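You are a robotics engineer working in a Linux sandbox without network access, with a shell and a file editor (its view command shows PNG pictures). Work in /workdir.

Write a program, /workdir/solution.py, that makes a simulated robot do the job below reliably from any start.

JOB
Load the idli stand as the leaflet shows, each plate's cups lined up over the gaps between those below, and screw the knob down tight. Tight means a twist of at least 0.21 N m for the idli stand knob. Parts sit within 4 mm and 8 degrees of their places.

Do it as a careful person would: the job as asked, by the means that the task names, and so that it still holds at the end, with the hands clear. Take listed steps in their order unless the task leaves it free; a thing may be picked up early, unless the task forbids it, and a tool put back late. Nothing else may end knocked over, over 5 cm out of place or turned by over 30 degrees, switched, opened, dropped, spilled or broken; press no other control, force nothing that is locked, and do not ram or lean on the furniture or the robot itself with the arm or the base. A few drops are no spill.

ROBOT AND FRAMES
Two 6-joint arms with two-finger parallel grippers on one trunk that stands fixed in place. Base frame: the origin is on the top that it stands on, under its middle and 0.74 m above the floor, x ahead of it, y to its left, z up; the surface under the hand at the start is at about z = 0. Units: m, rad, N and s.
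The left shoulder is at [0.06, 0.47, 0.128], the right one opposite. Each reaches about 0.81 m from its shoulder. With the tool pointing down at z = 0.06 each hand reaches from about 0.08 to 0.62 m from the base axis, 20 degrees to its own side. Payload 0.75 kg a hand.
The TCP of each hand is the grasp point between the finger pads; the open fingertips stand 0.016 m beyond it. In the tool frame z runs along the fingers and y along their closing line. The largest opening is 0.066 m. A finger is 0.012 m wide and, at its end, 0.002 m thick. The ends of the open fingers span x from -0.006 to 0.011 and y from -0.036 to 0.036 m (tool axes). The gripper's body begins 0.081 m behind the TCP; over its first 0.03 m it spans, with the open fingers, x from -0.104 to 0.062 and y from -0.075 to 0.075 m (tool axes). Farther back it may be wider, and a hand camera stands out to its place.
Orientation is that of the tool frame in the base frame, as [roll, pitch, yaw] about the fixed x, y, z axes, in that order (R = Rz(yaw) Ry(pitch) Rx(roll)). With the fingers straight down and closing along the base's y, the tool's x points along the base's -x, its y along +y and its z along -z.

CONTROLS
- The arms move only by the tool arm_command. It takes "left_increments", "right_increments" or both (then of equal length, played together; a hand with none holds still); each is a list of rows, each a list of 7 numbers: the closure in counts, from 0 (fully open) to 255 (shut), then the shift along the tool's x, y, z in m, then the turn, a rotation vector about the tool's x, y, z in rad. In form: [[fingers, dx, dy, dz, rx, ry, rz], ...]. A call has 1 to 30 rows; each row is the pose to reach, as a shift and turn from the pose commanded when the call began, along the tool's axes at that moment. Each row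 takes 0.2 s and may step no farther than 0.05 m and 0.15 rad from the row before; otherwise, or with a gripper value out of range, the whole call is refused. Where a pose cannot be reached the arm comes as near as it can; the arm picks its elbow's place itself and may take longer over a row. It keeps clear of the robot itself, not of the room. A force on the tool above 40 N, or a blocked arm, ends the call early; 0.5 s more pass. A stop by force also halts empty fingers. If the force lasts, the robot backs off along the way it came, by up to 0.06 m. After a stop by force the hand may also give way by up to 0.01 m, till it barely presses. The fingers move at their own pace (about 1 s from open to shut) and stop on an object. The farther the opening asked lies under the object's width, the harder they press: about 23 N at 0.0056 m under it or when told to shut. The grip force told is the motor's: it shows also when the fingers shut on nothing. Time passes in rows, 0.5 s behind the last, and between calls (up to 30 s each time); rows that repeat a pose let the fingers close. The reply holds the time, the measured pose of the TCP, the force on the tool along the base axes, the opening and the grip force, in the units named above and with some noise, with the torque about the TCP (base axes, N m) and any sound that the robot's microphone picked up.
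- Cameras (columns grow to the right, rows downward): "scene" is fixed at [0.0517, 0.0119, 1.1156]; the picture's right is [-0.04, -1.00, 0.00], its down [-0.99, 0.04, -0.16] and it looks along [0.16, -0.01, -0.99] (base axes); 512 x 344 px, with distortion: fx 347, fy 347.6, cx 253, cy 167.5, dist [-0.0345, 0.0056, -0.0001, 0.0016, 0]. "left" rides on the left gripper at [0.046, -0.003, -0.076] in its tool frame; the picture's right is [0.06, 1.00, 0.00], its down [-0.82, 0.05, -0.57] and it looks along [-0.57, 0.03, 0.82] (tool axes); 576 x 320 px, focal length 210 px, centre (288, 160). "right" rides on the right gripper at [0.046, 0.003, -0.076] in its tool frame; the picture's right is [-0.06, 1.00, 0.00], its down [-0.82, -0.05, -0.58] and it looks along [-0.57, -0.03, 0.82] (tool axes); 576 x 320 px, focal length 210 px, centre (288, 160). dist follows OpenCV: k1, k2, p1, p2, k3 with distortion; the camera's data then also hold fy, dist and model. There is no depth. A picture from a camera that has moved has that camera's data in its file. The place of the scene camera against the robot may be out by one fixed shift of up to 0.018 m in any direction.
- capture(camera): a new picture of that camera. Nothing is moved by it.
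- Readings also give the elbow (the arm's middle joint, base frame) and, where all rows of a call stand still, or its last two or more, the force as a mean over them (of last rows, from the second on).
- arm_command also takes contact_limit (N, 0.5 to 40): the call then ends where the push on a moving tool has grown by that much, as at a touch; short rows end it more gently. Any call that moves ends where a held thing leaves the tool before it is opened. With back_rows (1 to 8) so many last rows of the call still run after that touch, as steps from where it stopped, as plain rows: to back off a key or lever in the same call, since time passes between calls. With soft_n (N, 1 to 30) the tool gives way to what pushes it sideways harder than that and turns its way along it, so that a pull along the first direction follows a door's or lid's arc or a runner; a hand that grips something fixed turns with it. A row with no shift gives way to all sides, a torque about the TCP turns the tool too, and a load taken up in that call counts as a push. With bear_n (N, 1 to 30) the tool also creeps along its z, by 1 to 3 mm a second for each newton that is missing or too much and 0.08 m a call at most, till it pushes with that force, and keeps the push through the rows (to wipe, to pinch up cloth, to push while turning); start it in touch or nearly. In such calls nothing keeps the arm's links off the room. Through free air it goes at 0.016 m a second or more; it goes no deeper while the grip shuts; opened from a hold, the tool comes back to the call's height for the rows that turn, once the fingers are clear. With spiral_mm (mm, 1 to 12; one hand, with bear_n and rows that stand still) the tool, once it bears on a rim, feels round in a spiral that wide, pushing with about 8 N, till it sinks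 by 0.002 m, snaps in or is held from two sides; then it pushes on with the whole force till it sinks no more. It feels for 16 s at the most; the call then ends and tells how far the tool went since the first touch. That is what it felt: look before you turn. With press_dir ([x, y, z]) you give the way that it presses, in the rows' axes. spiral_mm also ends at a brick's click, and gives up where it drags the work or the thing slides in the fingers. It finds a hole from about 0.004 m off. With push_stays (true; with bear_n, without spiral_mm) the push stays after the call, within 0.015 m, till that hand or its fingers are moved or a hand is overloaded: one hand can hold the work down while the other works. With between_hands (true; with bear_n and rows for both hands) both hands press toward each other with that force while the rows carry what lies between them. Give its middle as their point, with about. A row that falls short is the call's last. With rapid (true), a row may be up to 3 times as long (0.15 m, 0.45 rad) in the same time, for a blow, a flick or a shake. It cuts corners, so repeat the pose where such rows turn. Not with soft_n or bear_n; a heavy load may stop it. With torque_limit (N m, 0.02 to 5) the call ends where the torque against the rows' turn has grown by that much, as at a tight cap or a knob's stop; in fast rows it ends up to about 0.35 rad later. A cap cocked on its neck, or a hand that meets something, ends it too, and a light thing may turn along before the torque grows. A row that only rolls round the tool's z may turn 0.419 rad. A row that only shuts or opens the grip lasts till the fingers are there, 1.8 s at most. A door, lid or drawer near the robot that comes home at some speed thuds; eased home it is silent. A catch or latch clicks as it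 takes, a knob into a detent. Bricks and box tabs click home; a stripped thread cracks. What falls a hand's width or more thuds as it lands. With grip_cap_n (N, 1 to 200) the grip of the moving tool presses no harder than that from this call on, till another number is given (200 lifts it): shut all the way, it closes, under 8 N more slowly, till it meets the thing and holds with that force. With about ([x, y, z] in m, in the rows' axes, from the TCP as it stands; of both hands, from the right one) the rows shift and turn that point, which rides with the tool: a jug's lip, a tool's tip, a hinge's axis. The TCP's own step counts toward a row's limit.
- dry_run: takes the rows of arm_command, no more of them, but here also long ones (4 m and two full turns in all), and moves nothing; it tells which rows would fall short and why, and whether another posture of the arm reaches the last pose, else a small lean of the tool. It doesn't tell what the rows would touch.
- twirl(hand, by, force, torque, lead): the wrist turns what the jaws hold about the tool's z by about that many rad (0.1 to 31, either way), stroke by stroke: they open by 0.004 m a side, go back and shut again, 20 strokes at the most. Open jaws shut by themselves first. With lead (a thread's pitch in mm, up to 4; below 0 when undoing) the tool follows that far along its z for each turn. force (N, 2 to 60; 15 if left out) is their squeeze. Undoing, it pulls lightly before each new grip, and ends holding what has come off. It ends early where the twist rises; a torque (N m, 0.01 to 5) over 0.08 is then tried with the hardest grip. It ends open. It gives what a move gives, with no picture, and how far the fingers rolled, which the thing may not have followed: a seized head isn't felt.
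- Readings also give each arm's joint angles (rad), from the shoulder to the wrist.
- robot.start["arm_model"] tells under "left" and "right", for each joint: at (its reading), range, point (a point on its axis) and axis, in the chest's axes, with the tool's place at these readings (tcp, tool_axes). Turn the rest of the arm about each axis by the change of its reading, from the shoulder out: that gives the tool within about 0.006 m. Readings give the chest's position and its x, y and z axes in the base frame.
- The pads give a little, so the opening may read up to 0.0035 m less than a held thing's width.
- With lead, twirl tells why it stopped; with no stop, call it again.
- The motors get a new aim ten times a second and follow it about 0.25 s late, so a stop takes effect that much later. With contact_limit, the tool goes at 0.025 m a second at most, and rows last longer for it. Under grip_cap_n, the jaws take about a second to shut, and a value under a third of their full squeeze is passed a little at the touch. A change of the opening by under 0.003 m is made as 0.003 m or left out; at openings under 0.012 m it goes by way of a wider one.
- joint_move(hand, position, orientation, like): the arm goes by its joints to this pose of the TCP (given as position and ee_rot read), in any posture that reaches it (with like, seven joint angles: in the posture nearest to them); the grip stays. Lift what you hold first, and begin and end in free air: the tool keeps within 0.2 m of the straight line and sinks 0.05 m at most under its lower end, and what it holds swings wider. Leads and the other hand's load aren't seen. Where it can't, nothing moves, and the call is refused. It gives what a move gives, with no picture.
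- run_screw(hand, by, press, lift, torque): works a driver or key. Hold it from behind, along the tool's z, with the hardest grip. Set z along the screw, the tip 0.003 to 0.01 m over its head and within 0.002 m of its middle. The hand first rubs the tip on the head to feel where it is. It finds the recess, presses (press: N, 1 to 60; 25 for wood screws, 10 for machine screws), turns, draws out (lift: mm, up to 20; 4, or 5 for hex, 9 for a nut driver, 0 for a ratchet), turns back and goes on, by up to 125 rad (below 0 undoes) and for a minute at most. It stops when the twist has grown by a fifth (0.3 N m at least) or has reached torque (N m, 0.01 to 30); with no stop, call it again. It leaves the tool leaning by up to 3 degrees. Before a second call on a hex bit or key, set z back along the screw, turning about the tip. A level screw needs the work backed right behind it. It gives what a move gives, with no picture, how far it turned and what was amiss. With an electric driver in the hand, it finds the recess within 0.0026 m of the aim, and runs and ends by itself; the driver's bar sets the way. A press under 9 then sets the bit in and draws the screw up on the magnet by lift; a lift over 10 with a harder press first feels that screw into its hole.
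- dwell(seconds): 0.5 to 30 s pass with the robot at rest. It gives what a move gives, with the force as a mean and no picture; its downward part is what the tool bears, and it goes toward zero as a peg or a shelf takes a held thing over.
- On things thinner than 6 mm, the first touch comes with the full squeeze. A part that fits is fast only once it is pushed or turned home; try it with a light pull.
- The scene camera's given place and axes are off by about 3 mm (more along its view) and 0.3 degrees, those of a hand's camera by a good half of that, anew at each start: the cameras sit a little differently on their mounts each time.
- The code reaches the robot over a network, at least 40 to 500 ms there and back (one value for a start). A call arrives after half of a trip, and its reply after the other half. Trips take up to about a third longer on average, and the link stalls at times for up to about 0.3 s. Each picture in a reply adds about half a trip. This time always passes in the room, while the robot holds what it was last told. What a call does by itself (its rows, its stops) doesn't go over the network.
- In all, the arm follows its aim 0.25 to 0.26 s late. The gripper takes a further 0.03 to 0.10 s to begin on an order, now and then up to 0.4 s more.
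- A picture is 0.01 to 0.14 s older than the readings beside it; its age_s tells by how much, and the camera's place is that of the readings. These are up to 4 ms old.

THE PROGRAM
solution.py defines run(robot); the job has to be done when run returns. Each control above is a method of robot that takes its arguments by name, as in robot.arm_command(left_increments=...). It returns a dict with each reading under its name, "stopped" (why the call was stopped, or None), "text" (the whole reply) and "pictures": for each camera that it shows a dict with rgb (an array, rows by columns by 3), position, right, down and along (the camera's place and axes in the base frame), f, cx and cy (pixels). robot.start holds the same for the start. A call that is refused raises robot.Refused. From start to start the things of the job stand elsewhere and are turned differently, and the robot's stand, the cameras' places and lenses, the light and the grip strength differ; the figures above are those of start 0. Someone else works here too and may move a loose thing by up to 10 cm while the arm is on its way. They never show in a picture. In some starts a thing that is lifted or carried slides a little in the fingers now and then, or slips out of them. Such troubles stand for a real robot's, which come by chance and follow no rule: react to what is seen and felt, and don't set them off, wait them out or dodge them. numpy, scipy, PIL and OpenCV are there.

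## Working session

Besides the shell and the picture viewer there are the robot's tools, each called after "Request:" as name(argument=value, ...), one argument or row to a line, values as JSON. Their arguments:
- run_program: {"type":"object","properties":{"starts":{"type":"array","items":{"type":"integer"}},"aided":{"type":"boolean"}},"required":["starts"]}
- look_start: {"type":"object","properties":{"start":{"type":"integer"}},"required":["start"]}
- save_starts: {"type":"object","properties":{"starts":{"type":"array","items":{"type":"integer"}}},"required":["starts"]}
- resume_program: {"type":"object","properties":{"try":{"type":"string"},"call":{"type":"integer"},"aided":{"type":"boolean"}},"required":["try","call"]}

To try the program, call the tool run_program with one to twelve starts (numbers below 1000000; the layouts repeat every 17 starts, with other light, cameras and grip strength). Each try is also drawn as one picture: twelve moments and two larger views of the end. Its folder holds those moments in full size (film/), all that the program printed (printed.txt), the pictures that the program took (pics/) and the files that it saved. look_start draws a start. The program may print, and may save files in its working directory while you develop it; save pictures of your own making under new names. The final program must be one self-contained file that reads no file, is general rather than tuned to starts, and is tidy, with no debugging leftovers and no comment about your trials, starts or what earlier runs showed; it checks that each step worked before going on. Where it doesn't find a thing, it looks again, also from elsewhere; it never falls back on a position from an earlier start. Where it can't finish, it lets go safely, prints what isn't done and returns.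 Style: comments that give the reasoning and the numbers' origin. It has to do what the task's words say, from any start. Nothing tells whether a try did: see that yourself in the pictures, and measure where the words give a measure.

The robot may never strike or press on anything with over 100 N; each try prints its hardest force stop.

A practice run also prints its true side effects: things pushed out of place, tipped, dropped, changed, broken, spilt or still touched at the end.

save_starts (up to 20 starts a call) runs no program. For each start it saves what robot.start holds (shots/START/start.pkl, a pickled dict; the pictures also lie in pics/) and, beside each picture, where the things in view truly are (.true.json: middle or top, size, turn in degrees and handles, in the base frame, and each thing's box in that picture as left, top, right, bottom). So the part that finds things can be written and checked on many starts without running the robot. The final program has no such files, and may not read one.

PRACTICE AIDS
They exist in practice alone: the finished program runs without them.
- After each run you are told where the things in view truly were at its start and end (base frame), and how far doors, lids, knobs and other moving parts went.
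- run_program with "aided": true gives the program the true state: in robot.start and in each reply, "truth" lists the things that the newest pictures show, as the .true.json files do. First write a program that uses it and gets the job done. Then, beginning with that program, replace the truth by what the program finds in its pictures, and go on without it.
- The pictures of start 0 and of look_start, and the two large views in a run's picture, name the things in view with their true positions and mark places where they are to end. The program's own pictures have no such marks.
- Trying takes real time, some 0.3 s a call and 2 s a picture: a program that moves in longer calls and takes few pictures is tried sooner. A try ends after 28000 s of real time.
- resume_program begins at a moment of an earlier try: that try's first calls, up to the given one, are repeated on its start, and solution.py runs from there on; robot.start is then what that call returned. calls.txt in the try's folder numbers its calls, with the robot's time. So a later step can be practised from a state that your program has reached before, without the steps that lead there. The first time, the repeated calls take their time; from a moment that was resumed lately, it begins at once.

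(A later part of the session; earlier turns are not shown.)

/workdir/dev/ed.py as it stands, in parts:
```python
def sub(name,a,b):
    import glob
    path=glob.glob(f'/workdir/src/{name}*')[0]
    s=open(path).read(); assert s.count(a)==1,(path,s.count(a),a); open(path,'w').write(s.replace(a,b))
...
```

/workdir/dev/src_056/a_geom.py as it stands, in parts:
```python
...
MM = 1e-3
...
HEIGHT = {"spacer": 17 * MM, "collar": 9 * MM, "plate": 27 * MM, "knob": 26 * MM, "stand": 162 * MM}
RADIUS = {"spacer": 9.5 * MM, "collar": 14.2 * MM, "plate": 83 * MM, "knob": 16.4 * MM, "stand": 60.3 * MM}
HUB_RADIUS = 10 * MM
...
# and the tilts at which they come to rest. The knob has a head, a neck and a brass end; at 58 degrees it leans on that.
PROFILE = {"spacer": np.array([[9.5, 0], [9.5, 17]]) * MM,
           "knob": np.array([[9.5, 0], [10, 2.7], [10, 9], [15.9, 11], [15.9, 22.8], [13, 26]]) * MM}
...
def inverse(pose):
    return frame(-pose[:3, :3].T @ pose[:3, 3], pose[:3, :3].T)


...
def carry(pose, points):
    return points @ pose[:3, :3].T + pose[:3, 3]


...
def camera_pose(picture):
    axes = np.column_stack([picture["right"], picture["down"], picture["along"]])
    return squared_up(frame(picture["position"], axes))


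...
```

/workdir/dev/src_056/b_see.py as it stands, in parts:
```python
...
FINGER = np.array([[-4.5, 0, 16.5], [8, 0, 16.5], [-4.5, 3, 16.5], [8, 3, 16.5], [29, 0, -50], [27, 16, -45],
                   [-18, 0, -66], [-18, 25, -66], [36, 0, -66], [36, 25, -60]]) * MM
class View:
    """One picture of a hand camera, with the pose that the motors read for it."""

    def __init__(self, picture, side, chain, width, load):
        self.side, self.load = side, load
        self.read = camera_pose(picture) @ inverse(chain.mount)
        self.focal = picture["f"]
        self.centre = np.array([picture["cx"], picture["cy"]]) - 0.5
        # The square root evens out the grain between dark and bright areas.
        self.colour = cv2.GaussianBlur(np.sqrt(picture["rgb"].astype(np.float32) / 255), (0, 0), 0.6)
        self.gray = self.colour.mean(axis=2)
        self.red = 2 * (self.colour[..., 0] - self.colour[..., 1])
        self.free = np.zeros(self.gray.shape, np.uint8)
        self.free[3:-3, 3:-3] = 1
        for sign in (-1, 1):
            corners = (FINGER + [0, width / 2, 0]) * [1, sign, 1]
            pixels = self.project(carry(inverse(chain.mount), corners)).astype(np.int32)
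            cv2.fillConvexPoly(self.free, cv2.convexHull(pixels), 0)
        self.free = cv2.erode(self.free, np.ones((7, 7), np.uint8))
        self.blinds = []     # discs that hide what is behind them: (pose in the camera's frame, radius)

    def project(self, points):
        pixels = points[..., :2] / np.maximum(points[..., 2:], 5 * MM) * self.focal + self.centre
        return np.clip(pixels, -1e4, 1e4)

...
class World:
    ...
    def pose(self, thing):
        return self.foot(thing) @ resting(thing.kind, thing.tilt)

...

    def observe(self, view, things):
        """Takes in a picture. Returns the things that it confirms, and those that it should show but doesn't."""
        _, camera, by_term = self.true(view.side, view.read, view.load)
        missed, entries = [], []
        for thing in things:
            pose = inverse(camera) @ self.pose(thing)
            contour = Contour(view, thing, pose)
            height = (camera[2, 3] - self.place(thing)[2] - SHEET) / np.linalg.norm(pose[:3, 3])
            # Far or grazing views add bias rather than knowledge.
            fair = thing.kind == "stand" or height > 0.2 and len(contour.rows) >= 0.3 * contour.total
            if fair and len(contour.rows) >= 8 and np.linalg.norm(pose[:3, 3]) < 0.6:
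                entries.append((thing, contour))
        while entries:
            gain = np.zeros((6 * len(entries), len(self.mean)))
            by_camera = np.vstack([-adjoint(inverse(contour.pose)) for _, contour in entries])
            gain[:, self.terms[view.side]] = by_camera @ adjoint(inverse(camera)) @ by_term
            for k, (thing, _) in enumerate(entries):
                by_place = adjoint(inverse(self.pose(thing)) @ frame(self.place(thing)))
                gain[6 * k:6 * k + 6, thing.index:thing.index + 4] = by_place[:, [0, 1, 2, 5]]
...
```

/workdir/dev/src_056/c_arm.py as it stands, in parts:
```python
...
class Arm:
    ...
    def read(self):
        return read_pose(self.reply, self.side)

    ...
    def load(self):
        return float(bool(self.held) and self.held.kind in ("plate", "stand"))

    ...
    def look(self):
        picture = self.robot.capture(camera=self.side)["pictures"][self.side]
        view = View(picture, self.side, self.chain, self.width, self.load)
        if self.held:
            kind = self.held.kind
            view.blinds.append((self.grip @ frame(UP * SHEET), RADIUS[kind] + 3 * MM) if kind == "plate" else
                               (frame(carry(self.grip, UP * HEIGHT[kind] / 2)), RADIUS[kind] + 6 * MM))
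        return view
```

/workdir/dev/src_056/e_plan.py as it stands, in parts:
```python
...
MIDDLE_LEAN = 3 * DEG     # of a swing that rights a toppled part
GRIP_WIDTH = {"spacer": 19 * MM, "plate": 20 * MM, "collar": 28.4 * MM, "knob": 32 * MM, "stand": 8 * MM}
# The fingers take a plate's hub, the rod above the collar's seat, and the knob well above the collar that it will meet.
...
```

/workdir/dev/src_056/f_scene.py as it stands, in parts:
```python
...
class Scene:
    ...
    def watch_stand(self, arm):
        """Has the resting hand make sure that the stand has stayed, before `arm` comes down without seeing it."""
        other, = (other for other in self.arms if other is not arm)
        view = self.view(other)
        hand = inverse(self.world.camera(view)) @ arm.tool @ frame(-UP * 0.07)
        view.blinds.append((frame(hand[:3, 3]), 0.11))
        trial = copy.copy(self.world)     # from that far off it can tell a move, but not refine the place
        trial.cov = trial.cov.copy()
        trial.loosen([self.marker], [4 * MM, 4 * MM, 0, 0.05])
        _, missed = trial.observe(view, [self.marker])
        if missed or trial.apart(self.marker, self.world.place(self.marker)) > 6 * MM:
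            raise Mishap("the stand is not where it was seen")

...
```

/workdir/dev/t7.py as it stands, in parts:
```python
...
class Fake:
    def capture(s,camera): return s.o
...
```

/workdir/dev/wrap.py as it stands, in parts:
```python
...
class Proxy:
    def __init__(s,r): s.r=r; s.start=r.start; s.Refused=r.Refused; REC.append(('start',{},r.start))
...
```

```bash
cd /workdir && sed -n 330,600p src/g_job.py; cat dev/wrap.py
```

```text
    def thread(self, arm):
        """Brings the held part's bore onto the rod. Returns `on_rod`'s function, with the offset that did it."""
        kind, centred, aside = arm.held.kind, self.on_rod(arm), self.SEARCH[0]
        over = HEIGHT["stand"] - HUB_FROM * (kind == "plate")     # where the bore meets the rod's tip

        def at(height):
            return shifted(centred(height), aside)

        arm.move(drawn_back(aloft(at(over + 16 * MM)), 0.11), polar=True)
        self.check_grip(arm)
        self.watch_stand(arm)
        arm.move(aloft(at(over + 16 * MM)))
        arm.step(at(over + 14 * MM))
        for aside in carry(spin(2, np.arctan2(*(arm.chain.shoulder - self.rod)[1::-1])), self.SEARCH):
            self.check_grip(arm)
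            arm.step(at(over + 9 * MM))
            arm.step(at(over + 5 * MM))
            self.check_grip(arm)
            arm.settle(at(over + 3 * MM), along=1.5 * MM)
            depths = (0, 2 * MM, COUNTERBORE - MM) if kind == "knob" else (0, 3 * MM, 7 * MM)
            if self.sink(arm, [at(over - depth) for depth in depths]):
                arm.held.mounted = True
                return at
            arm.move(at(over + 12 * MM))
        raise Mishap(f"the {kind} did not find the rod")

    def seat(self, arm, at):
        """Guides a threaded part down to its seat and leaves it there."""
        thing, level = arm.held, len(self.stack)
        # At the lowest seat the hand's housing would meet the rod's tip, so that spacer drops the last bit.
        housing = carry(at(SEATS[level]), HOUSING)
        end = SEATS[level] + max(HEIGHT["stand"] - housing[:, 2].min(), 0.5 * MM)
        for _ in range(4):
            heights = np.arange(arm.part[2, 3] - 8 * MM, end + 7 * MM, -14 * MM)
            self.sink(arm, (at(height) for height in (*heights, end + 4 * MM)), 3 * MM)
            # If the hand was stopped, the part may have slid in the fingers and be down already.
            self.check_grip(arm)
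            if arm.part[2, 3] < end + 7 * MM:
                break
        else:
            raise Mishap(f"the {thing.kind} did not go down the rod")
        self.sink(arm, [at(end + 2 * MM), at(end)])     # what is left of that, it slides by itself
        self.stacked(thing, yaw_of(arm.part))
        self.let_go(arm)
        self.inspect(arm, thing)
        self.checked = len(self.stack)

    def stacked(self, thing, yaw):
        height = HEIGHT["stand"] - COUNTERBORE if thing.kind == "knob" else SEATS[len(self.stack)]
        self.world.loosen([self.stand] + self.stack, [1.5 * MM, 1.5 * MM, 0, 0.01])
        self.world.put(thing, [*self.rod[:2], height, yaw], [0.4 * MM, 0.4 * MM, 0.7 * MM, 0.04], self.stand)
        self.stack.append(thing)
        thing.mounted = True
        self.cover()

    def cover(self):
        """Notes how far up the top part hides the things below it."""
        *below, top = [self.stand] + self.stack
        top.covered = 0.0
        for thing in below:
            thing.covered = self.world.place(top)[2] + HEIGHT[top.kind]

    def check_top(self):
        """After a mishap at the rod: looks whether the last part is on it. If not, it has to be found again."""
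        thing = self.stack[-1]
        way = self.best_way(thing, self.world.pose(thing), self.room())
        self.hover(thing, way)
        if not self.shows(way.arm, thing):
            self.stack.pop()
            self.cover()
            self.surveyed = False
        self.checked = len(self.stack)
        way.arm.rise()

    def turn_plate(self):
        """Lifts the top plate just off its seat and puts it back with its cups over the gaps."""
        plate = self.stack.pop()
        way = self.best_way(plate, self.world.pose(plate), self.room(without=[plate]), level=len(self.stack))
        self.stack.append(plate)
        self.take(plate, way)
        self.stack.pop()
        way.arm.step(shifted(way.arm.tool, UP * 5 * MM))
        self.seat(way.arm, self.on_rod(way.arm))

    def sight_rod(self, arm):
        """Looks at the stand from the posture in which the hand will come with a plate that hides it."""
        self.hand_over(arm)
        heading = np.arctan2(*(self.rod - arm.chain.shoulder)[1::-1])
        arm.move(drawn_back(aloft(grasp("spacer", self.rod, heading, LEAN)), 0.08), polar=True)
        self.confirm(arm, self.marker)

    # ---- the knob
    def try_knob(self, arm, at):
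        """Makes sure by a push and a short turn that the held knob is on the rod: else it would fall when let go."""
        bottom = HEIGHT["stand"] - COUNTERBORE
        # One camera tells a held part's height only to 3 mm, so the hand goes on by that much unless it is stopped.
        self.sink(arm, [at(bottom - 3 * MM)])
        arm.press(self.PRESS)
        arm.roll(0.8)
        sunk = bottom - arm.part[2, 3]
        arm.press(-self.PRESS)
        # A knob that has met the rod's tip off centre swings between the pads and lets the hand down by 2 cm.
        # One that rests on its thread rides up in them by 3 mm at most.
        if sunk > 10 * MM:
            arm.held.mounted = False
            raise Mishap("the knob has not gone onto the rod")

    def follow_stand(self, arm):
        """Turning the knob walks the stand by a millimetre or two. Returns the angle that it has turned clockwise."""
        yaw = self.world.yaw(self.marker)
        self.world.loosen([self.stand] + self.stack, [2 * MM, 2 * MM, 0, 0.05])
        self.world.loosen(self.stack[-1:], [0, 0, 0.5 * MM, 0])
        self.confirm(arm, self.marker)
        return yaw - self.world.yaw(self.marker)

    def stroke(self, arm):
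        """Turns the gripped knob as far as the wrist goes or till it resists, and lets go. Returns the twist felt."""
        twists = [0.0, 0.0]
        arm.press(self.PRESS)
        while arm.rolled < self.ROLL - 0.05 and np.mean(twists[-2:]) < self.TWIST:
            # Once the knob bears on the collar, its twist grows by 0.04 N m in a tenth of a radian.
            self.bearing |= min(twists[-2:]) > 0.11
            bearing = self.bearing or twists[-1] > 0.08
            arm.roll(min(0.1 if bearing else 0.4, self.ROLL - arm.rolled))
            twists.append(arm.twist - self.WRIST_FRICTION)
            # More turning is no use once the stand goes round too or the knob works out of the fingers.
            if not arm.fits(self.stack[-1]) or bearing and self.follow_stand(arm) > 2.5 * DEG:
                break
        arm.press(-self.PRESS)
        arm.fingers(GRIP_WIDTH["knob"] + 1.3 * PLAY)
        self.follow_stand(arm)
        return np.convolve(twists, [0.5, 0.5]).max()     # two readings together, for their noise of 0.02 N m

    def screw_down(self, arm):
        """With the fingers shut on the knob: runs it down stroke by stroke, and tightens it."""
        knob, world, home = self.stack[-1], self.world, self.rod
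        for _ in range(16):     # it takes 8 strokes: the pitch is 1.25 mm
            twist = self.stroke(arm)
            seated = world.place(knob)[2] < SEATS[-1] + 2.5 * MM
            if twist > self.LEAST_TWIST:
                break
            # Back by whole eighths of a turn, at which the knob's flats meet the pads again.
            arm.roll(-np.pi / 4 * int((arm.rolled + self.ROLL) / (np.pi / 4)), 0.4)
            self.confirm(arm, knob)
            # A grip that is off centre walks the stand, so it is put off centre toward where the stand was.
            spot = self.rod + np.clip(0.3 * (home - self.rod), -1.2 * MM, 1.2 * MM)
            tool = grasp("knob", spot + UP * world.place(knob)[2], heading_of(arm.tool), 0.0)
            # The last step goes down, so that the joints' friction takes nothing from the push.
            arm.step(shifted(tool, UP * 3 * MM))
            arm.settle(tool, along=1.5 * MM, tries=4)
            arm.fingers(0.0)
            if not arm.fits(knob):
                raise Mishap("the fingers did not close on the knob")
        else:
            raise Mishap("the knob did not get tight")
        if not seated:
            raise Mishap("the knob binds above the collar")
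        self.tight = True
        arm.fingers(Arm.FULL_OPENING)
        arm.rise()

    # ---- the whole
    def advance(self):
        """Does the next thing that needs doing."""
        level, world = len(self.stack), self.world
        if not self.surveyed or any(thing.misses > 2 for thing in self.loose() + [self.marker]):
            return self.survey()
        if self.checked < level:
            return self.check_top()
        if level == len(ORDER):
            way = self.best_way(self.stack[-1], world.pose(self.stack[-1]), self.room(), [0.0])
            self.close_on(self.stack[-1], way)
            return self.screw_down(way.arm)
        if level > 2 and ORDER[level - 1] == "plate":
            # Half the 8 degrees allowed: the rest is for the measurement and the tightening.
            if abs(wrap(world.yaw(self.stack[-1]) - self.gap_yaw(level - 1), QUARTER)) > 4 * DEG:
                return self.turn_plate()
        if self.knob_reach(self.rod) > self.KNOB_REACH + 0.012 or any(thing.hemmed for thing in self.loose()):
            spot = self.spot_for_stand()
            if np.linalg.norm(spot - self.rod) > 8 * MM:
                return self.shift_stand(spot)
        for thing, its_level in self.turns():
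            if thing.doubtful:
                return self.examine(thing)
            if thing.tilt:
                if self.stand_up(thing, its_level):
                    return
            elif thing.kind != "plate":
                merit = self.way_to_seat(thing, its_level).merit
                # A little under fair, or else a part that was just put on a fair spot might be moved again.
                if merit < self.FAIR - 0.1 and self.move_aside(thing, its_level, max(merit + 0.2, 0)):
                    return
        parts = self.loose(ORDER[level])
        if not parts:
            raise Mishap(f"no {ORDER[level]} was found")
        options = [(self.way_to_seat(thing, level), thing) for thing in parts if not thing.tilt]
        options = [(way, thing) for way, thing in options if way.merit > 0]
        if not options:
            return self.make_room(parts[0], level)
        way, thing = max(options, key=lambda option: min(option[0].merit, self.NARROW))
        arm = way.arm
        if thing.kind == "plate":
            self.sight_rod(arm)
        self.take(thing, way)
        self.lift(arm)
        at = self.thread(arm)
        if thing.kind == "knob":
            self.try_knob(arm, at)
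            self.stacked(thing, 0.0)
            arm.held = None
            return self.screw_down(arm)
        self.seat(arm, at)

    def recover(self):
        """Empties the hands without harm and gets them clear, so that everything can be looked for again."""
        self.surveyed = False
        for arm in self.arms:
            thing = arm.held
            if thing and thing.mounted:
                self.stacked(thing, yaw_of(arm.part))
            elif thing and thing is not self.stand and arm.fits(thing):
                arm.rise()
                level = ORDER.index(thing.kind, len(self.stack))
                foot = self.free_spot(thing, level, arm, inverse(arm.tool) @ arm.part, thing.tilt)
                self.set_down(arm, self.world.foot(thing) if foot is None else foot)
            arm.held = None
            arm.fingers(max(arm.opening, min(arm.width + PLAY, Arm.FULL_OPENING)))
            arm.rise()

    def work(self):
        """Goes on step by step. After a mishap it clears the hands and looks for everything again."""
        steps, shaken = Counter(), False
        while not self.tight and steps[len(self.stack)] < self.PATIENCE:
            steps[len(self.stack)] += 1
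            try:
                if shaken:
                    self.recover()
                    shaken = False
                self.advance()
            except Mishap as mishap:
                print(f"Trying again: {mishap}.")
                shaken = True

    def withdraw(self):
        """Leaves the hands empty and clear of the things."""
        for _ in range(3):
            try:
                self.recover()
                return self.hand_over()
            except Mishap as mishap:
                print(f"While withdrawing: {mishap}.")
        print("Not done: the hands could not be brought to rest.")

    def report(self):
        if self.tight:
            print("The stand is loaded and the knob is tight.")
        else:
            left = Counter(ORDER[self.checked:])
            missing = "".join(f"{count} {kind}{'s' * (count > 1)} not on the stand; " for kind, count in left.items())
            print(f"Not done: {missing}the knob is not screwed tight.")


def run(robot):
    job = Job(robot)
    job.work()
    job.withdraw()
    job.report()


# ======================================================================== development wrapper
import pickle, time, traceback, os
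np.set_printoptions(precision=2, suppress=True, linewidth=220)
KIND={'idli stand':'stand','plate spacer':'spacer','filled idli plate':'plate','locking collar':'collar','idli stand knob':'knob'}
LOG=open('trace.txt','w'); REC=[]; ST={'n':0,'pic':0,'t':0,'truth':[],'mis':[]}
def L(*a): print(f"[{ST['n']} {ST['t']:.0f}]",*a,file=LOG,flush=True)
class Proxy:
    def __init__(s,r): s.r=r; s.start=r.start; s.Refused=r.Refused; REC.append(('start',{},r.start))
    def __getattr__(s,name):
        def call(**kw):
            ST['n']+=1
            try: out=getattr(s.r,name)(**kw)
            except s.r.Refused as e:
                L('REFUSED',name,e); REC.append((name,kw,str(e))); raise
            ST['t']=out.get('time',ST['t'])
            if out.get('truth'): ST['truth']=out['truth']
            o=dict(out)
            if o.get('pictures'): o['pictures']={c:{**p,'rgb':cv2.imencode('.png',p['rgb'])[1]} for c,p in o['pictures'].items()}
            REC.append((name,kw,o))
            extra=[l for l in out.get('text','').split('\n') if not l.startswith(('left','right','chest','time','stops so far'))]
            if name!='capture' and any(extra): L('TEXT',name,extra)
            return out
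        return call
def hook(cls,name,after=None,before=None):
    f=getattr(cls,name)
    def g(*a,**k):
        if before: before(*a,**k)
        r=f(*a,**k)
        if after: after(r,*a,**k)
        return r
    setattr(cls,name,g)
def F(arm): return np.array(arm.reply[arm.side+'_contact_force'])
def TR(kind,near=None):
    T=[t for t in ST['truth'] if KIND.get(t['name'])==kind]
    if not T: return ''
    t=min(T,key=lambda t:np.linalg.norm(np.array(t['centre'])-near)) if near is not None else T[0]
    return f"<{kind} {t['centre'][:2]} z{t['foot_top_z'][0]} y{t['yaw']} t{t['tilt']}>"
def HT(arm): return TR(arm.held.kind,arm.part[:3,3]+UP*HEIGHT[arm.held.kind]/2) if arm.held else ''
def _step(r,arm,tool): t=arm.tool; L('  step',arm.side[0],'z %.1f'%(tool[2,3]*1e3),'miss',(t-tool)[:3,3]*1e3,turn_vector(t[:3,:3]@tool[:3,:3].T)/DEG,'F',F(arm),'w %.1f'%(arm.width*1e3),HT(arm))
hook(Arm,'step',_step)
hook(Arm,'move',lambda r,arm,*t,**k: L(' move',arm.side[0],t[-1][:3,3]*1e3,'miss',(arm.tool-t[-1])[:3,3]*1e3,'q',arm.chain.joints(arm.read),HT(arm)))
hook(Arm,'fingers',lambda r,arm,o: L(' fingers',arm.side[0],'%.3f'%o,'w %.1f'%(arm.width*1e3),'f',arm.reply[arm.side+'_finger_force']))
def _roll(ok,arm,angle,*a,**k):
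    r=arm.reply; s=arm.side; rod=ST['job'].rod
    T=sorted([t for t in ST['truth'] if np.hypot(t['centre'][0]-rod[0],t['centre'][1]-rod[1])<.03 and t['name']!='plate spacer'],key=lambda t:t['foot_top_z'][0])
    L(' roll %.2f'%angle,ok,(arm.tool[:3,3]*1e3).round(1),F(arm),'T',r[s+'_ft_torque'][2],'w',r[s+'_width'],'q5',r[s+'_joint angles'][-1],'aim %.3f'%arm.chain.joints(arm.aim)[5],' | '.join(f"{KIND[t['name']][:2]} {t['centre'][:2] if t['name']=='idli stand' else t['foot_top_z'][0]} y{t['yaw']:.0f}"+(f" t{t['tilt']}" if t['tilt'] else '') for t in T))
hook(Arm,'roll',_roll)
def overlay(view,rgb,cs,label,sc=1.5):
    im=cv2.resize(rgb[:,:,::-1],None,fx=sc,fy=sc,interpolation=cv2.INTER_CUBIC)
    for c,col in cs:
        if len(c.rows):
            for u in c.lay(np.zeros(6))[0]: cv2.circle(im,tuple(int(x) for x in np.round(((u+.5)*sc-.5)*8)),5,col,-1,cv2.LINE_AA,3)
    im=np.ascontiguousarray(im[::-1,::-1]); cv2.putText(im,label,(5,18),0,.6,(0,255,255),2); return im
_vi=View.__init__
def _view(s,picture,*a,**k): _vi(s,picture,*a,**k); s.rgb=picture['rgb']; s.n=ST['n']; ST['view']=s
View.__init__=_view
os.makedirs('ov',exist_ok=True)
_obs=World.observe
def obs(W,view,things):
    job=ST['job']; t0=W.true(view.side,view.read,view.load)[0]; P0=[W.place(t) for t in things]
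    seen,miss=_obs(W,view,things)
    if not hasattr(view,'ov'):
        t1=W.true(view.side,view.read,view.load)[0]; cam=W.camera(view)
        def nm(t):
            c=Contour(view,t,inverse(cam)@W.pose(t))
            if len(c.rows): align([c],np.eye(6)*1e-12)
            d=np.linalg.norm(W.place(t)-P0[things.index(t)])*1e3
            return t.kind[:2]+'*'*t.mounted+'%.0f'%(c.support*100)+('(%.1f)'%d if d>0.7 else '')
        L(' look' if W is job.world else ' watch',view.side[0],'dtool',(t1-t0)[:3,3]*1e3,'seen',' '.join(map(nm,seen)),'missed',' '.join(map(nm,miss)))
        view.ov=[(Contour(view,t,inverse(cam)@W.pose(t)),(0,255,0) if t in seen else (0,0,255)) for t in seen+miss]
        cv2.imwrite(f'ov/{view.n:04d}.jpg',overlay(view,view.rgb,view.ov,f'{view.n} {view.side} L{len(job.stack)}'))
    return seen,miss
World.observe=obs
_cg=Job.check_grip
def cg(job,arm,*a,**k):
    g0=arm.grip; n0=ST['n']
    try: return _cg(job,arm,*a,**k)
    finally:
        if arm.held and ST['n']>n0:
            view=ST['view']; c=Contour(view,arm.held,arm.grip); d=inverse(g0)@arm.grip
            align([c],np.eye(6)*1e-12); inh=inverse(arm.tool)@arm.camera@arm.grip
            L(' grip',arm.held.kind,'d',d[:3,3]*1e3,turn_vector(d[:3,:3])/DEG,'support %.2f n %d'%(c.support,len(c.rows)),'in tool',inh[:3,3]*1e3,'axis',inh[:3,2],'w %.1f'%(arm.width*1e3),'tilt %.1f'%(np.arccos(min(arm.part[2,2],1))/DEG),HT(arm))
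            cv2.imwrite(f'ov/{view.n:04d}.jpg',overlay(view,view.rgb,getattr(view,'ov',[])+[(c,(255,0,255))],f'{view.n} {arm.side} L{len(job.stack)} grip'))
Job.check_grip=cg
def state(job):
    W=job.world
    L('STATE',' | '.join(f"{t.kind}{'*'*(t in job.stack)} {(W.place(t)*1e3).round(1)} {W.yaw(t)/DEG%(360 if t.tilt else 90):.1f}"+(f' T{t.tilt/DEG:.0f}' if t.tilt else '')+'?'*bool(t.doubtful) for t in W.things))
    if ST['truth']: L('TRUTH',' | '.join(f"{KIND[t['name']]} {t['centre'][:2]} {t['foot_top_z'][0]} y{t['yaw']%90} t{t['tilt']}" for t in ST['truth'] if t['name'] in KIND))
def save(job,tag):
    rs=[a.robot for a in job.arms]
    for a in job.arms: a.robot=None; a.reply={k:v for k,v in a.reply.items() if k!='pictures'}
    pickle.dump(({k:v for k,v in job.__dict__.items() if k not in('world','arms','parked','stand','stack')},
        {k:v for k,v in job.world.__dict__.items() if k not in('chains','things')},{s:c.__dict__ for s,c in job.world.chains.items()},[t.__dict__ for t in job.world.things],
        [{**{k:v for k,v in a.__dict__.items() if k not in('world','chain','held')},'held':job.world.things.index(a.held) if a.held else None} for a in job.arms],
        [job.arms.index(a) for a in job.parked],job.world.things.index(job.stand) if job.stand else None,[job.world.things.index(t) for t in job.stack]),open(f'state_{ST["n"]:04d}_{tag}.pkl','wb'))
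    for a,r in zip(job.arms,rs): a.robot=r
def restore(robot,blob):
    J,Wd,C,T,A,P,S,K=pickle.loads(blob)
    def mk(cls,d): o=cls.__new__(cls); o.__dict__.update(d); return o
    W=mk(World,Wd); W.chains={s:mk(Chain,d) for s,d in C.items()}; W.things=[mk(Thing,{**Thing(d['kind'],0).__dict__,**d}) for d in T]
    job=mk(Job,J); job.world=W; job.arms=[mk(Arm,{**d,'robot':robot,'world':W,'chain':W.chains[d['side']],'held':None if d['held'] is None else W.things[d['held']]}) for d in A]
    job.parked=[job.arms[k] for k in P]; job.stand=None if S is None else W.things[S]; job.stack=[W.things[k] for k in K]; ST['job']=job
    return job
hook(Scene,'__init__',None,lambda job,r: ST.update(job=job))
for n in ('survey','seat','shift_stand','set_down'): hook(Job,n,lambda r,job,*a,**k: state(job),lambda job,*a,n=n,**k: L(n.upper(),len(job.stack),*([a[0]*1e3] if n=='shift_stand' else [a[1][:3,3]*1e3,'yaw %.0f tilt %.0f'%(yaw_of(a[1])/DEG,a[0].held.tilt/DEG)] if n=='set_down' else [])))
hook(Arm,'press',lambda r,arm,n: L(' press',n,'above %.1f'%((arm.part[2,3]-HEIGHT['stand']+COUNTERBORE)*1e3) if arm.held else '',HT(arm)), lambda arm,n: L(' before press',n,'above %.1f'%((arm.part[2,3]-HEIGHT['stand']+COUNTERBORE)*1e3),HT(arm)) if arm.held else None)
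hook(Job,'thread',None,lambda job,*a: L('THREAD',len(job.stack)))
hook(Job,'screw_down',lambda r,job,*a,**k: state(job),lambda job,*a: (L('SCREW'),save(job,'screw')))
hook(Job,'advance',None,lambda job,*a: save(job,'advance') if len(job.stack) in(9,) or not job.surveyed and job.stand else None)
hook(Job,'close_on',None,lambda job,thing,way,*a,**k: L('TAKE',len(job.stack),way.arm.side,thing.kind,job.world.place(thing)*1e3,'heading %.0f lean %.0f merit %.2f'%(wrap(way.heading)/DEG,way.lean/DEG,way.merit)))
hook(Job,'stroke',lambda r,job,arm,*a: L('STROKE twist %.3f knob'%r,job.world.place(job.stack[-1])*1e3,'yaw %.1f'%(job.world.yaw(job.marker)/DEG)))
hook(Job,'examine',lambda r,job,t: L('EXAMINED',t.kind,job.world.place(t)*1e3,'tilt %.0f yaw %.0f'%(t.tilt/DEG,job.world.yaw(t)/DEG),'kept' if t in job.world.things else 'REMOVED',TR(t.kind,job.world.place(t))),lambda job,t: (L('EXAMINE',t.kind,job.world.place(t)*1e3),save(job,'examine')))
for n in ('stand_up','move_aside','make_room'): hook(Job,n,lambda r,job,t,*a,n=n,**k: L(n.upper(),'done',r,TR(t.kind,job.world.place(t)),'cpu %.0f'%time.process_time()),lambda job,t,*a,n=n,**k: (L(n.upper(),t.kind,job.world.place(t)*1e3,'tilt %.0f'%(t.tilt/DEG),'cpu %.0f'%time.process_time()),save(job,n) if n=='stand_up' else None))
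_post=posture
def posture(*a):
    r=_post(*a); L('POSTURE score %.1f tilt %.0f views %d'%(r[0],r[1]/DEG,len(a[1]))); return r
hook(Job,'recover',None,lambda job: (L('RECOVER'),state(job),save(job,'recover')))
hook(Mishap,'__init__',lambda r,s,*a: (L('MISHAP',*a),ST['mis'].append(f"{ST['n']}:{a[0][:60]}")))
_run=globals().get('run') or (lambda robot: Job(robot).work())
def run(robot):
    t0=time.time()
    try: _run(Proxy(robot))
    except SystemExit: pass
    except Exception: L(traceback.format_exc()); print(traceback.format_exc()[-300:])
    L('END real %.0f cpu %.0f'%(time.time()-t0,time.process_time())); pickle.dump(REC,open('rec.pkl','wb'))
    print('calls',ST['n'],'t',ST['t'],'level',len(ST['job'].stack),'tight',ST['job'].tight)
```

```bash
cd /workdir && ls dev runs | tr '\n' ' '; echo; cat dev/replay.py | head -80; python - <<'E'
import pickle,glob
f=sorted(glob.glob('runs/05[0-9]_*/rec.pkl')+glob.glob('runs/05[0-9]_*/*/rec.pkl'))[-1]
print(f)
R=pickle.load(open(f,'rb'))
for n,kw,o in R[:400]:
    if n=='capture':
        print(kw, {k:v for k,v in o.items() if k not in('pictures','truth')}); break
E
```

```text
dev: aim.py aim2.py base0.py build.sh close.py crop.py ctx.sh drops.py dry.py dry2.py dry3.py ed.py ed1.py ed2.py ed3.py ev.py ev1.py ev2.py final_037.py final_045.py final_056.py fingers.py fit0.py jt.py jt2.py kn.py kp.py kp2.py lib.py mast.py mast2.py mont.py off.py ov.py plan.py pm.py replay.py sd.py seen.py sheet.py show.py sol_012.py src_012 src_025 src_027 src_030 src_032 src_034 src_037 src_045 src_056 stat.py sum.sh t1.py t10.py t11.py t12.py t13.py t14.py t15.py t16.py t17.py t18.py t2.py t3.py t4.py t5.py t6.py t7.py t8.py t9.py tq.py tr.py twist.py wrap.py x1.py x10.py x11.py x12.py x2.py x3.py x4.py x5.py x6.py x7.py x8.py x9.py  runs: 002_start1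 003_start0 004_start0 005_start0 006_start0 006_start12 006_start9 007_start16 008_start16 009_start16 010_start16 011_start16 012_start16 013_start16 014_start16 015_start2 015_start5 015_start7 015_start9 016_start5 017_start5 018_start5 019_start5 020_start5 021_start5 022_start1 022_start2 022_start7 022_start9 023_start10 023_start11 023_start13 023_start14 023_start15 023_start17 023_start18 023_start19 023_start3 023_start4 023_start6 023_start8 024_start0 025_start20 025_start21 025_start22 025_start23 025_start24 025_start25 025_start26 025_start27 026_start28 026_start29 026_start33 026_start34 026_start35 026_start36 026_start37 026_start39 026_start41 026_start43 026_start44 026_start45 027_start46 027_start47 027_start48 027_start49 027_start50 027_start51 027_start52 027_start53 027_start54 027_start55 027_start56 027_start57 028_start60 028_start61 028_start62 028_start63 028_start64 028_start65 029_start60 029_start62 029_start63 029_start64 029_start65 029_start66 030_start67 030_start68 030_start69 030_start70 030_start71 030_start72 031_start60 031_start64 031_start66 031_start73 031_start74 031_start75 031_start76 031_start77 032_start75 033_start85 033_start86 033_start87 033_start88 033_start89 033_start90 033_start91 033_start92 033_start93 033_start94 033_start95 033_start96 034_start100 034_start101 034_start103 034_start104 034_start105 034_start106 034_start107 034_start109 034_start110 034_start97 034_start98 034_start99 035_start111 035_start112 035_start113 035_start114 035_start115 035_start116 035_start117 035_start118 035_start119 035_start120 035_start121 035_start122 036_start112 036_start120 037_start204 037_start205 037_start206 037_start207 037_start208 037_start209 037_start210 037_start211 037_start212 037_start213 037_start214 037_start215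 038_start214 039_start214 040_start214 041_start214 042_start116 043_start112 044_start119 045_start216 045_start217 045_start218 045_start219 045_start220 045_start221 045_start222 045_start223 045_start224 045_start225 045_start226 045_start231 046_start219 047_start227 047_start228 047_start229 047_start230 047_start232 047_start233 047_start234 047_start235 047_start236 047_start237 047_start238 047_start239 048_start236 049_start236 049_start238 050_start238 051_start238 052_start240 052_start241 052_start242 052_start243 052_start244 052_start245 052_start246 052_start247 053_start93 054_start240 055_start117 056_start248 056_start249 056_start250 056_start251 056_start252 056_start253 056_start254 056_start255 056_start256 056_start257 056_start258 056_start259 057_start260 057_start261 057_start262 057_start263 057_start264 057_start265 057_start266 057_start267 057_start268 057_start269 057_start270 057_start271 058_start250 058_start264 058_start266 058_start267 058_start269 
# replay.py RUN: runs that try's own program on its recorded replies and dumps what led up to each first threading attempt
import sys,pickle,copy,os,cv2,numpy as np
cv2.setNumThreads(1)
run=sys.argv[1]; src=open(f'/workdir/runs/{run}/solution.py').read().split('# ======================================================================== development wrapper')[0]
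exec(src); run=sys.argv[1]
R=pickle.load(open(f'/workdir/runs/{run}/rec.pkl','rb')); S={'n':0,'truth':None,'ops':[]}
class Fake:
    start=R[0][2]
    class Refused(Exception): pass
    def __getattr__(s,name):
        def call(**kw):
            S['n']+=1
            if S['n']>=len(R) or R[S['n']][0]!=name: print('diverged',S['n'],len(R)); raise SystemExit
            o=R[S['n']][2]
            if isinstance(o,str): raise Fake.Refused(o)
            o=dict(o)
            if o.get('pictures'): o['pictures']={c:{**p,'rgb':cv2.imdecode(p['rgb'],1)} for c,p in o['pictures'].items()}
            if o.get('truth'): S['truth']=o['truth']
            return o
        return call
OUT=[]
_adv=Job.advance
def adv(job):
    S['W']=copy.deepcopy(job.world); S['ops']=[]; S['job']=job; S['grips']=[]; S['phase']='pre'; return _adv(job)
Job.advance=adv
_obs=World.observe
def obs(W,view,things):
    if 'job' in S and W is S['job'].world: S['ops'].append((S['phase'],S['n'],view.side,view.load,list(view.blinds),[W.things.index(t) for t in things]))
    elif 'job' in S: S['ops'].append(('watch',S['n'],view.side,view.load,list(view.blinds),[W.things.index(t) for t in things]))
    return _obs(W,view,things)
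World.observe=obs
def phase(name,tag):
    f=getattr(Job,name)
    def g(job,*a,**k):
        S['phase']=tag; return f(job,*a,**k)
    setattr(Job,name,g)
phase('sight_rod','sight'); phase('take','take'); phase('thread','thread'); phase('seat','seat')
_cg=Job.check_grip
def cg(job,arm):
    _cg(job,arm)
    if S['phase'] in('thread','seat'):
        S['grips'].append(1)
        if len(S['grips'])==3 and S['phase']=='thread' or S['phase']=='seat':
            W=job.world
            OUT.append(dict(run=run,phase=S['phase'],n=S['n'],level=len(job.stack),side=arm.side,W=S['W'],ops=list(S['ops']),grip=arm.grip,read=arm.read,load=arm.load,held=W.things.index(arm.held),
              stand=W.things.index(job.stand),stack=[W.things.index(t) for t in job.stack],truth=S['truth'],est=arm.part[:3,3]-job.rod))
Job.check_grip=cg
try: Job(Fake()).work()
except SystemExit: pass
def plain(W): return dict(mean=W.mean,cov=W.cov,terms=W.terms,chains={s:c.__dict__ for s,c in W.chains.items()},things=[t.__dict__ for t in W.things])
pics={}
for o in OUT:
    o['W']=plain(o['W'])
    for op in o['ops']:
        n,s=op[1],op[2]
        if R[n][0]=='capture': pics[n]=(R[n][2]['pictures'][s],next(x[2][s+'_width'] for x in R[n::-1] if isinstance(x[2],dict) and s+'_width' in x[2]))
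os.makedirs('/tmp/rp',exist_ok=True); pickle.dump((OUT,pics),open(f'/tmp/rp/{run}.pkl','wb')); print(run,len(OUT),S['n'],len(R))
runs/058_start269/rec.pkl
{'camera': 'left'} {'stopped': None, 'text': 'taken', 'taken': ''}
```

```bash
cd /workdir && cat dev/ed.py; cat dev/stat.py; cat dev/aim.py; grep -n "read" dev/ev*.py | head -20
```

```text
def sub(name,a,b):
    import glob
    path=glob.glob(f'/workdir/src/{name}*')[0]
    s=open(path).read(); assert s.count(a)==1,(path,s.count(a),a); open(path,'w').write(s.replace(a,b))
def between(name,a,b,new):
    import glob
    path=glob.glob(f'/workdir/src/{name}*')[0]
    s=open(path).read(); i=s.index(a); j=s.index(b,i) if b else len(s); open(path,'w').write(s[:i]+new+s[j:])
import sys,glob,re
for f in sorted(glob.glob(f'/workdir/runs/{sys.argv[1]}*/trace.txt')):
    L=open(f).read().split('\n'); att=[]; on=False; mis=[]; last=''
    for l in L:
        if 'THREAD' in l: on=True; att.append([l.split()[-1],0])
        elif 'SEAT' in l or 'SCREW' in l or 'MISHAP' in l: on=False
        elif on and ' grip ' in l: att[-1][1]+=1
        if 'TAKE' in l or 'THREAD' in l or 'SEAT' in l or 'SCREW' in l or 'SET_DOWN' in l: last=' '.join(l.split()[2:6])
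        if 'MISHAP' in l: mis.append(l.split()[0][1:]+':'+last[:22]+'>'+l.split('MISHAP')[1][1:34])
    tw=[float(l.split()[4]) for l in L if 'STROKE' in l]
    print(f.split('/')[-2],'retries',' '.join(f'L{a}x{(n-1)//2}' for a,n in att if n>3),'| moves',sum('SET_DOWN' in l for l in L),sum('SHIFT_STAND' in l for l in L),'| strokes',len(tw),tw[-2:],mis)
import sys,glob,re,numpy as np,collections
np.set_printoptions(precision=1,suppress=True,linewidth=200)
num=lambda s:np.array([float(x) for x in re.findall(r'-?\d+\.?\d*(?:e-?\d+)?',s)])
R=collections.defaultdict(list)
for pat in sys.argv[1:]:
  for f in sorted(glob.glob(f'/workdir/runs/{pat}*/trace.txt')):
    L=open(f).read().split('\n')
    for i,l in enumerate(L):
        if ' THREAD ' not in l: continue
        lev=int(l.split()[-1]); blk=[]
        for m in L[i+1:]:
            if 'SEAT' in m or 'SCREW' in m or 'MISHAP' in m: break
            blk.append(m)
        mv=[num(re.search(r'move . \[(.*?)\]',m).group(1)) for m in blk if ' move ' in m]
        if len(mv)<2: continue
        h=(mv[1]-mv[0])[:2]; h/=np.linalg.norm(h)
        side=re.search(r'move (.)',[m for m in blk if ' move ' in m][0]).group(1)
        tr=[m for m in L[:i] if 'TRUTH' in m]; nx=[m for m in L[i:] if 'TRUTH' in m]
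        def rod(m):
            g=re.search(r'stand \[(.*?)\]',m); return num(g.group(1))*1e3 if g else None
        if not tr or not nx or rod(tr[-1]) is None or rod(nx[0]) is None: continue
        a,b=rod(tr[-1]),rod(nx[0])
        if np.linalg.norm(a-b)>3: continue
        st=[m for m in blk if ' step ' in m and '<' in m][:4]
        if len(st)<4: continue
        E=[]
        for m,off in zip(st[1:4],(9,5,3)):
            miss=num(re.search(r'miss \[(.*?)\]',m).group(1)); g=re.search(r'<\w+ \[(.*?)\] z(\S+)',m)
            e=num(g.group(1))*1e3-a-miss[:2]
            E.append([e@h,h[0]*e[1]-h[1]*e[0],float(g.group(2))*1e3-(162-12*(lev%2 and lev<8)+off+miss[2])])
        n=sum(' grip ' in m for m in blk)
        R[lev].append((np.mean(E,0),side,(n-1)//2,f.split('/')[-2],np.linalg.norm(a-[60,470 if side=='l' else -470])))
for lev in sorted(R):
    for side in 'lr':
        X=[r for r in R[lev] if r[1]==side]
        if X: A=np.array([r[0] for r in X]); print(lev,side,len(X),'along/across/z median',np.median(A,0),'sd',A.std(0),'first try %.2f'%np.mean([r[2]<=1 for r in X]))
for r in sorted(R[8],key=lambda r:r[4]): print(r[0],r[1],r[2],r[3],'%.0f'%r[4]) if r[2]>1 or abs(r[0][0])>2 else 0
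dev/ev.py:2:cv2.setNumThreads(1)
dev/ev.py:3:exec(''.join(open(f).read() for f in sorted(glob.glob('/workdir/src/[a-g]_*.py'))))
dev/ev.py:10:def cases(phase='thread',files=None):
dev/ev1.py:1:exec(open('/workdir/dev/ev.py').read())
dev/ev1.py:11:            k+=op[0]=='thread'
dev/ev1.py:12:            if v and (not done and (op[0]=='sight' or op[0]=='thread' and lev not in(1,3,5,7)) or v.get('each') and k==2 and lev not in(1,3,5,7)):
dev/ev1.py:16:        tool,cam,_=W.true(o['side'],view(W,o['ops'][-1]).read,o['load']); part=(cam@o['grip'])[:3,3]
dev/ev2.py:1:exec(open('/workdir/dev/ev.py').read())
dev/ev2.py:10:    v=view(W,o['ops'][-1]); tool,cam,_=W.true(o['side'],v.read,o['load']); h=unit(heading_of(tool))
```

```bash
cd /workdir && cat > /tmp/e59.py <<'E'
exec(open('/workdir/dev/ed.py').read())
# 1. the arm's own reading
sub('b_see','''    def __init__(self, picture, side, chain, width, load):
        self.side, self.load = side, load
        self.read = camera_pose(picture) @ inverse(chain.mount)
''','''    def __init__(self, picture, arm):
        # The arm's reading, not the picture's own place: that is shifted by up to 2 mm, which no joint accounts for.
        self.side, self.load, self.read = arm.side, arm.load, arm.read
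''')
sub('b_see','''            corners = (FINGER + [0, width / 2, 0]) * [1, sign, 1]
            pixels = self.project(carry(inverse(chain.mount), corners)).astype(np.int32)''','''            corners = (FINGER + [0, arm.width / 2, 0]) * [1, sign, 1]
            pixels = self.project(carry(inverse(arm.chain.mount), corners)).astype(np.int32)''')
sub('c_arm','''        picture = self.robot.capture(camera=self.side)["pictures"][self.side]
        view = View(picture, self.side, self.chain, self.width, self.load)
''','''        view = View(self.robot.capture(camera=self.side)["pictures"][self.side], self)
''')
# 2. sizes
sub('a_geom','"spacer": 9.5 * MM, "collar": 14.2 * MM','"spacer": 9.4 * MM, "collar": 13.9 * MM')
sub('a_geom','np.array([[9.5, 0], [9.5, 17]])','np.array([[9.4, 0], [9.4, 17]])')
sub('e_plan','"collar": 28.4 * MM','"collar": 28 * MM')
# 3. the watch reaches farther
sub('b_see','def observe(self, view, things):','def observe(self, view, things, farthest=0.6):')
sub('b_see','np.linalg.norm(pose[:3, 3]) < 0.6:','np.linalg.norm(pose[:3, 3]) < farthest:')
sub('f_scene','trial.observe(view, [self.marker])','trial.observe(view, [self.marker], farthest=0.8)')
E
python /tmp/e59.py; sed -i 's/^def obs(W,view,things):/def obs(W,view,things,**kw):/; s/seen,miss=_obs(W,view,things)/seen,miss=_obs(W,view,things,**kw)/' dev/wrap.py; grep -n "obs(" dev/wrap.py; sed -n '/THREAD 8/,$p' runs/058_start267/trace.txt | head -40 | cut -c1-230
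```

```text
61:def obs(W,view,things,**kw):
63:    seen,miss=_obs(W,view,things,**kw)
[518 740] THREAD 8
[519 743]  move l [270.49  41.52 225.  ] miss [-0.71 -0.57  0.6 ] q [-1.16  0.25  1.43  0.11  0.93 -0.16] <collar [0.262, 0.04] z0.205 y-140.0 t0>
[520 743]  look l dtool [0. 0. 0.] seen  missed 
[520 743]  grip collar d [ 0.6  -0.32 -0.48] [-0.21 -0.12 -0.  ] support 0.68 n 71 in tool [ 8.03  1.92 19.18] axis [-0.53  0.01 -0.85] w 26.4 tilt 0.5 <collar [0.262, 0.04] z0.205 y-140.0 t0>
[521 743]  watch r dtool [ 0.01 -0.01  0.01] seen pl*86 missed 
[522 746]  move l [324.44 -53.65 225.  ] miss [-0.23  0.81 -2.54] q [-1.13  0.64  0.88  0.08  1.1  -0.12] <collar [0.316, -0.054] z0.202 y-140.0 t0>
[523 748]   step l z 196.5 miss [ 0.9   0.46 -1.19] [ 0.19 -0.04  0.02] F [ 0.4 -2.   5.9] w 26.4 <collar [0.318, -0.054] z0.174 y-140.0 t1>
[524 748]  look l dtool [-0.02  0.04  0.02] seen pl*74 missed 
[524 748]  grip collar d [ 0.14 -0.07 -0.1 ] [ 0.21 -0.34  0.  ] support 0.76 n 71 in tool [ 7.93  1.93 19.4 ] axis [-0.53  0.   -0.85] w 26.4 tilt 0.5 <collar [0.318, -0.054] z0.174 y-140.0 t1>
[525 749]   step l z 191.7 miss [-0.86 -0.81 -2.63] [-0.21  0.36  0.23] F [ 1.7 -3.9  5.6] w 26.4 <collar [0.316, -0.056] z0.168 y-140.0 t1>
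[526 750]   step l z 187.7 miss [-0.65 -0.05 -2.87] [0.04 0.39 0.19] F [-0.1 -0.9  3.1] w 26.4 <collar [0.316, -0.055] z0.164 y-140.0 t1>
[527 750]  look l dtool [-0.01  0.01 -0.  ] seen pl*76 missed 
[527 750]  grip collar d [-0.11  0.02  0.05] [ 0.17 -0.12  0.  ] support 0.73 n 71 in tool [ 7.98  1.9  19.31] axis [-0.53 -0.   -0.85] w 26.4 tilt 0.2 <collar [0.316, -0.055] z0.164 y-140.0 t1>
[528 752]   step l z 185.6 miss [-0.38 -0.02 -1.33] [0.02 0.14 0.2 ] F [ 1.4 -4.6  5.1] w 26.4 <collar [0.316, -0.055] z0.163 y-140.0 t1>
[529 753]   step l z 182.6 miss [ 0.44 -0.11  0.48] [-0.07  0.08  0.27] F [ 1.3 -4.   5.5] w 26.4 <collar [0.317, -0.055] z0.162 y-140.0 t0>
[530 754]   step l z 179.6 miss [ 1.   -1.28  2.53] [-0.47 -0.05  0.18] F [ 3.5 -6.9  7.7] w 26.4 <collar [0.318, -0.056] z0.161 y-140.0 t0>
[531 755]   step l z 179.6 miss [ 0.99 -1.37  2.32] [-0.47 -0.15  0.24] F [-0.5  3.4  2. ] w 26.4 <collar [0.318, -0.056] z0.161 y-140.0 t0>
[532 756]   step l z 179.6 miss [ 0.89 -1.28  2.21] [-0.47 -0.15  0.25] F [  5.8 -10.7   9. ] w 26.1 <collar [0.318, -0.056] z0.161 y-140.0 t1>
[533 758]  move l [324.72 -53.39 194.63] miss [-0.95  0.37 -4.33] q [-1.13  0.65  0.97  0.08  1.02 -0.12] <collar [0.316, -0.054] z0.169 y-140.0 t2>
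[534 758]  look l dtool [0.02 0.   0.01] seen pl*84 missed 
[534 758]  grip collar d [-0.15  0.24  0.42] [-0.72 -1.92  0.  ] support 0.71 n 70 in tool [ 7.98  2.01 18.82] axis [-0.5  -0.01 -0.87] w 26.1 tilt 1.5 <collar [0.316, -0.054] z0.169 y-140.0 t2>
[535 759]   step l z 191.3 miss [-2.13  0.19 -1.91] [ 0.13  0.13 -0.22] F [-9.3 17.2 -6.4] w 26.1 <collar [0.314, -0.053] z0.169 y-140.0 t1>
[536 760]   step l z 187.3 miss [-0.69 -0.8   0.2 ] [ 0.03  0.06 -0.2 ] F [-7.6 13.3 -2.1] w 26.1 <collar [0.315, -0.054] z0.167 y-140.0 t1>
[537 760]  look l dtool [-0.    0.01  0.  ] seen pl*81 missed 
[537 760]  grip collar d [ 0.21 -0.09 -0.19] [-0.69 -0.74  0.  ] support 0.72 n 69 in tool [ 7.87  2.05 19.11] axis [-0.48 -0.   -0.88] w 26.1 tilt 1.0 <collar [0.315, -0.054] z0.167 y-140.0 t1>
[538 762]   step l z 185.5 miss [-0.43 -0.22 -0.23] [-0.14  0.26  0.09] F [-9.1 17.6 -5.6] w 26.1 <collar [0.316, -0.053] z0.164 y-140.0 t0>
[539 763]   step l z 182.5 miss [-0.   -0.62  0.27] [-0.24  0.2   0.11] F [ 0.9 -3.4  8.9] w 26.1 <collar [0.316, -0.054] z0.162 y-140.0 t0>
[540 764]   step l z 179.5 miss [-0.07 -1.52  1.91] [-0.49  0.16  0.02] F [  5.7 -10.2  11.9] w 25.2 <collar [0.316, -0.054] z0.157 y-132.0 t12>
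[541 765]   step l z 179.5 miss [ 0.23 -1.51  1.79] [-0.46  0.   -0.01] F [ 2.9 -9.7 11.7] w 25.2 <collar [0.316, -0.054] z0.157 y-132.0 t13>
[542 766]   step l z 179.5 miss [ 0.54 -1.39  1.7 ] [-0.61 -0.2  -0.05] F [  4.1 -12.7  14.5] w 24.9 <collar [0.316, -0.054] z0.157 y-131.0 t14>
[543 768]  move l [324.07 -52.18 194.55] miss [ 0.78  0.32 -1.09] q [-1.13  0.68  0.89  0.07  1.11 -0.11] <collar [0.317, -0.052] z0.169 y-131.0 t13>
[544 768]  look l dtool [-0.01  0.01 -0.01] seen pl*82 missed 
[544 768]  grip collar d [-0.28  0.32  0.9 ] [-3.56 -9.96 -0.01] support 0.74 n 70 in tool [ 7.77  2.18 18.13] axis [-0.31 -0.04 -0.95] w 24.9 tilt 10.2 <collar [0.317, -0.053] z0.17 y-131.0 t13>
[545 770]   step l z 190.7 miss [-1.12 -0.62 -2.2 ] [ 0.11  0.29 -0.17] F [-12.7  23.8  -8.7] w 24.9 <collar [0.314, -0.056] z0.168 y-131.0 t2>
[546 771]   step l z 186.7 miss [-0.81 -0.86 -2.11] [ 0.2   0.34 -0.26] F [ 10.5 -23.2   8.3] w 24.9 <collar [0.314, -0.056] z0.164 y-131.0 t2>
[547 771]  look l dtool [-0.02 -0.03  0.02] seen pl*68 missed 
[547 771]  grip collar d [ 0.07  0.2  -0.04] [-0.68 -0.31  0.  ] support 0.59 n 70 in tool [ 7.8   2.39 18.12] axis [-0.3  -0.03 -0.95] w 24.9 tilt 0.7 <collar [0.314, -0.056] z0.164 y-131.0 t2>
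[548 772]   step l z 184.7 miss [-0.28  0.48 -0.9 ] [ 0.15  0.19 -0.24] F [-11.2  24.5  -8.9] w 24.9 <collar [0.315, -0.055] z0.163 y-131.0 t2>
[549 774]   step l z 181.7 miss [-0.18  0.45  0.08] [ 0.02 -0.33 -0.14] F [ 12.5 -25.5   9.7] w 24.9 <collar [0.315, -0.055] z0.161 y-131.0 t2>
[550 775]   step l z 178.7 miss [ 0.54 -0.13  3.22] [-0.33 -0.55 -0.22] F [ 0.2 -1.6  7. ] w 24.9 <collar [0.315, -0.056] z0.161 y-131.0 t3>
```

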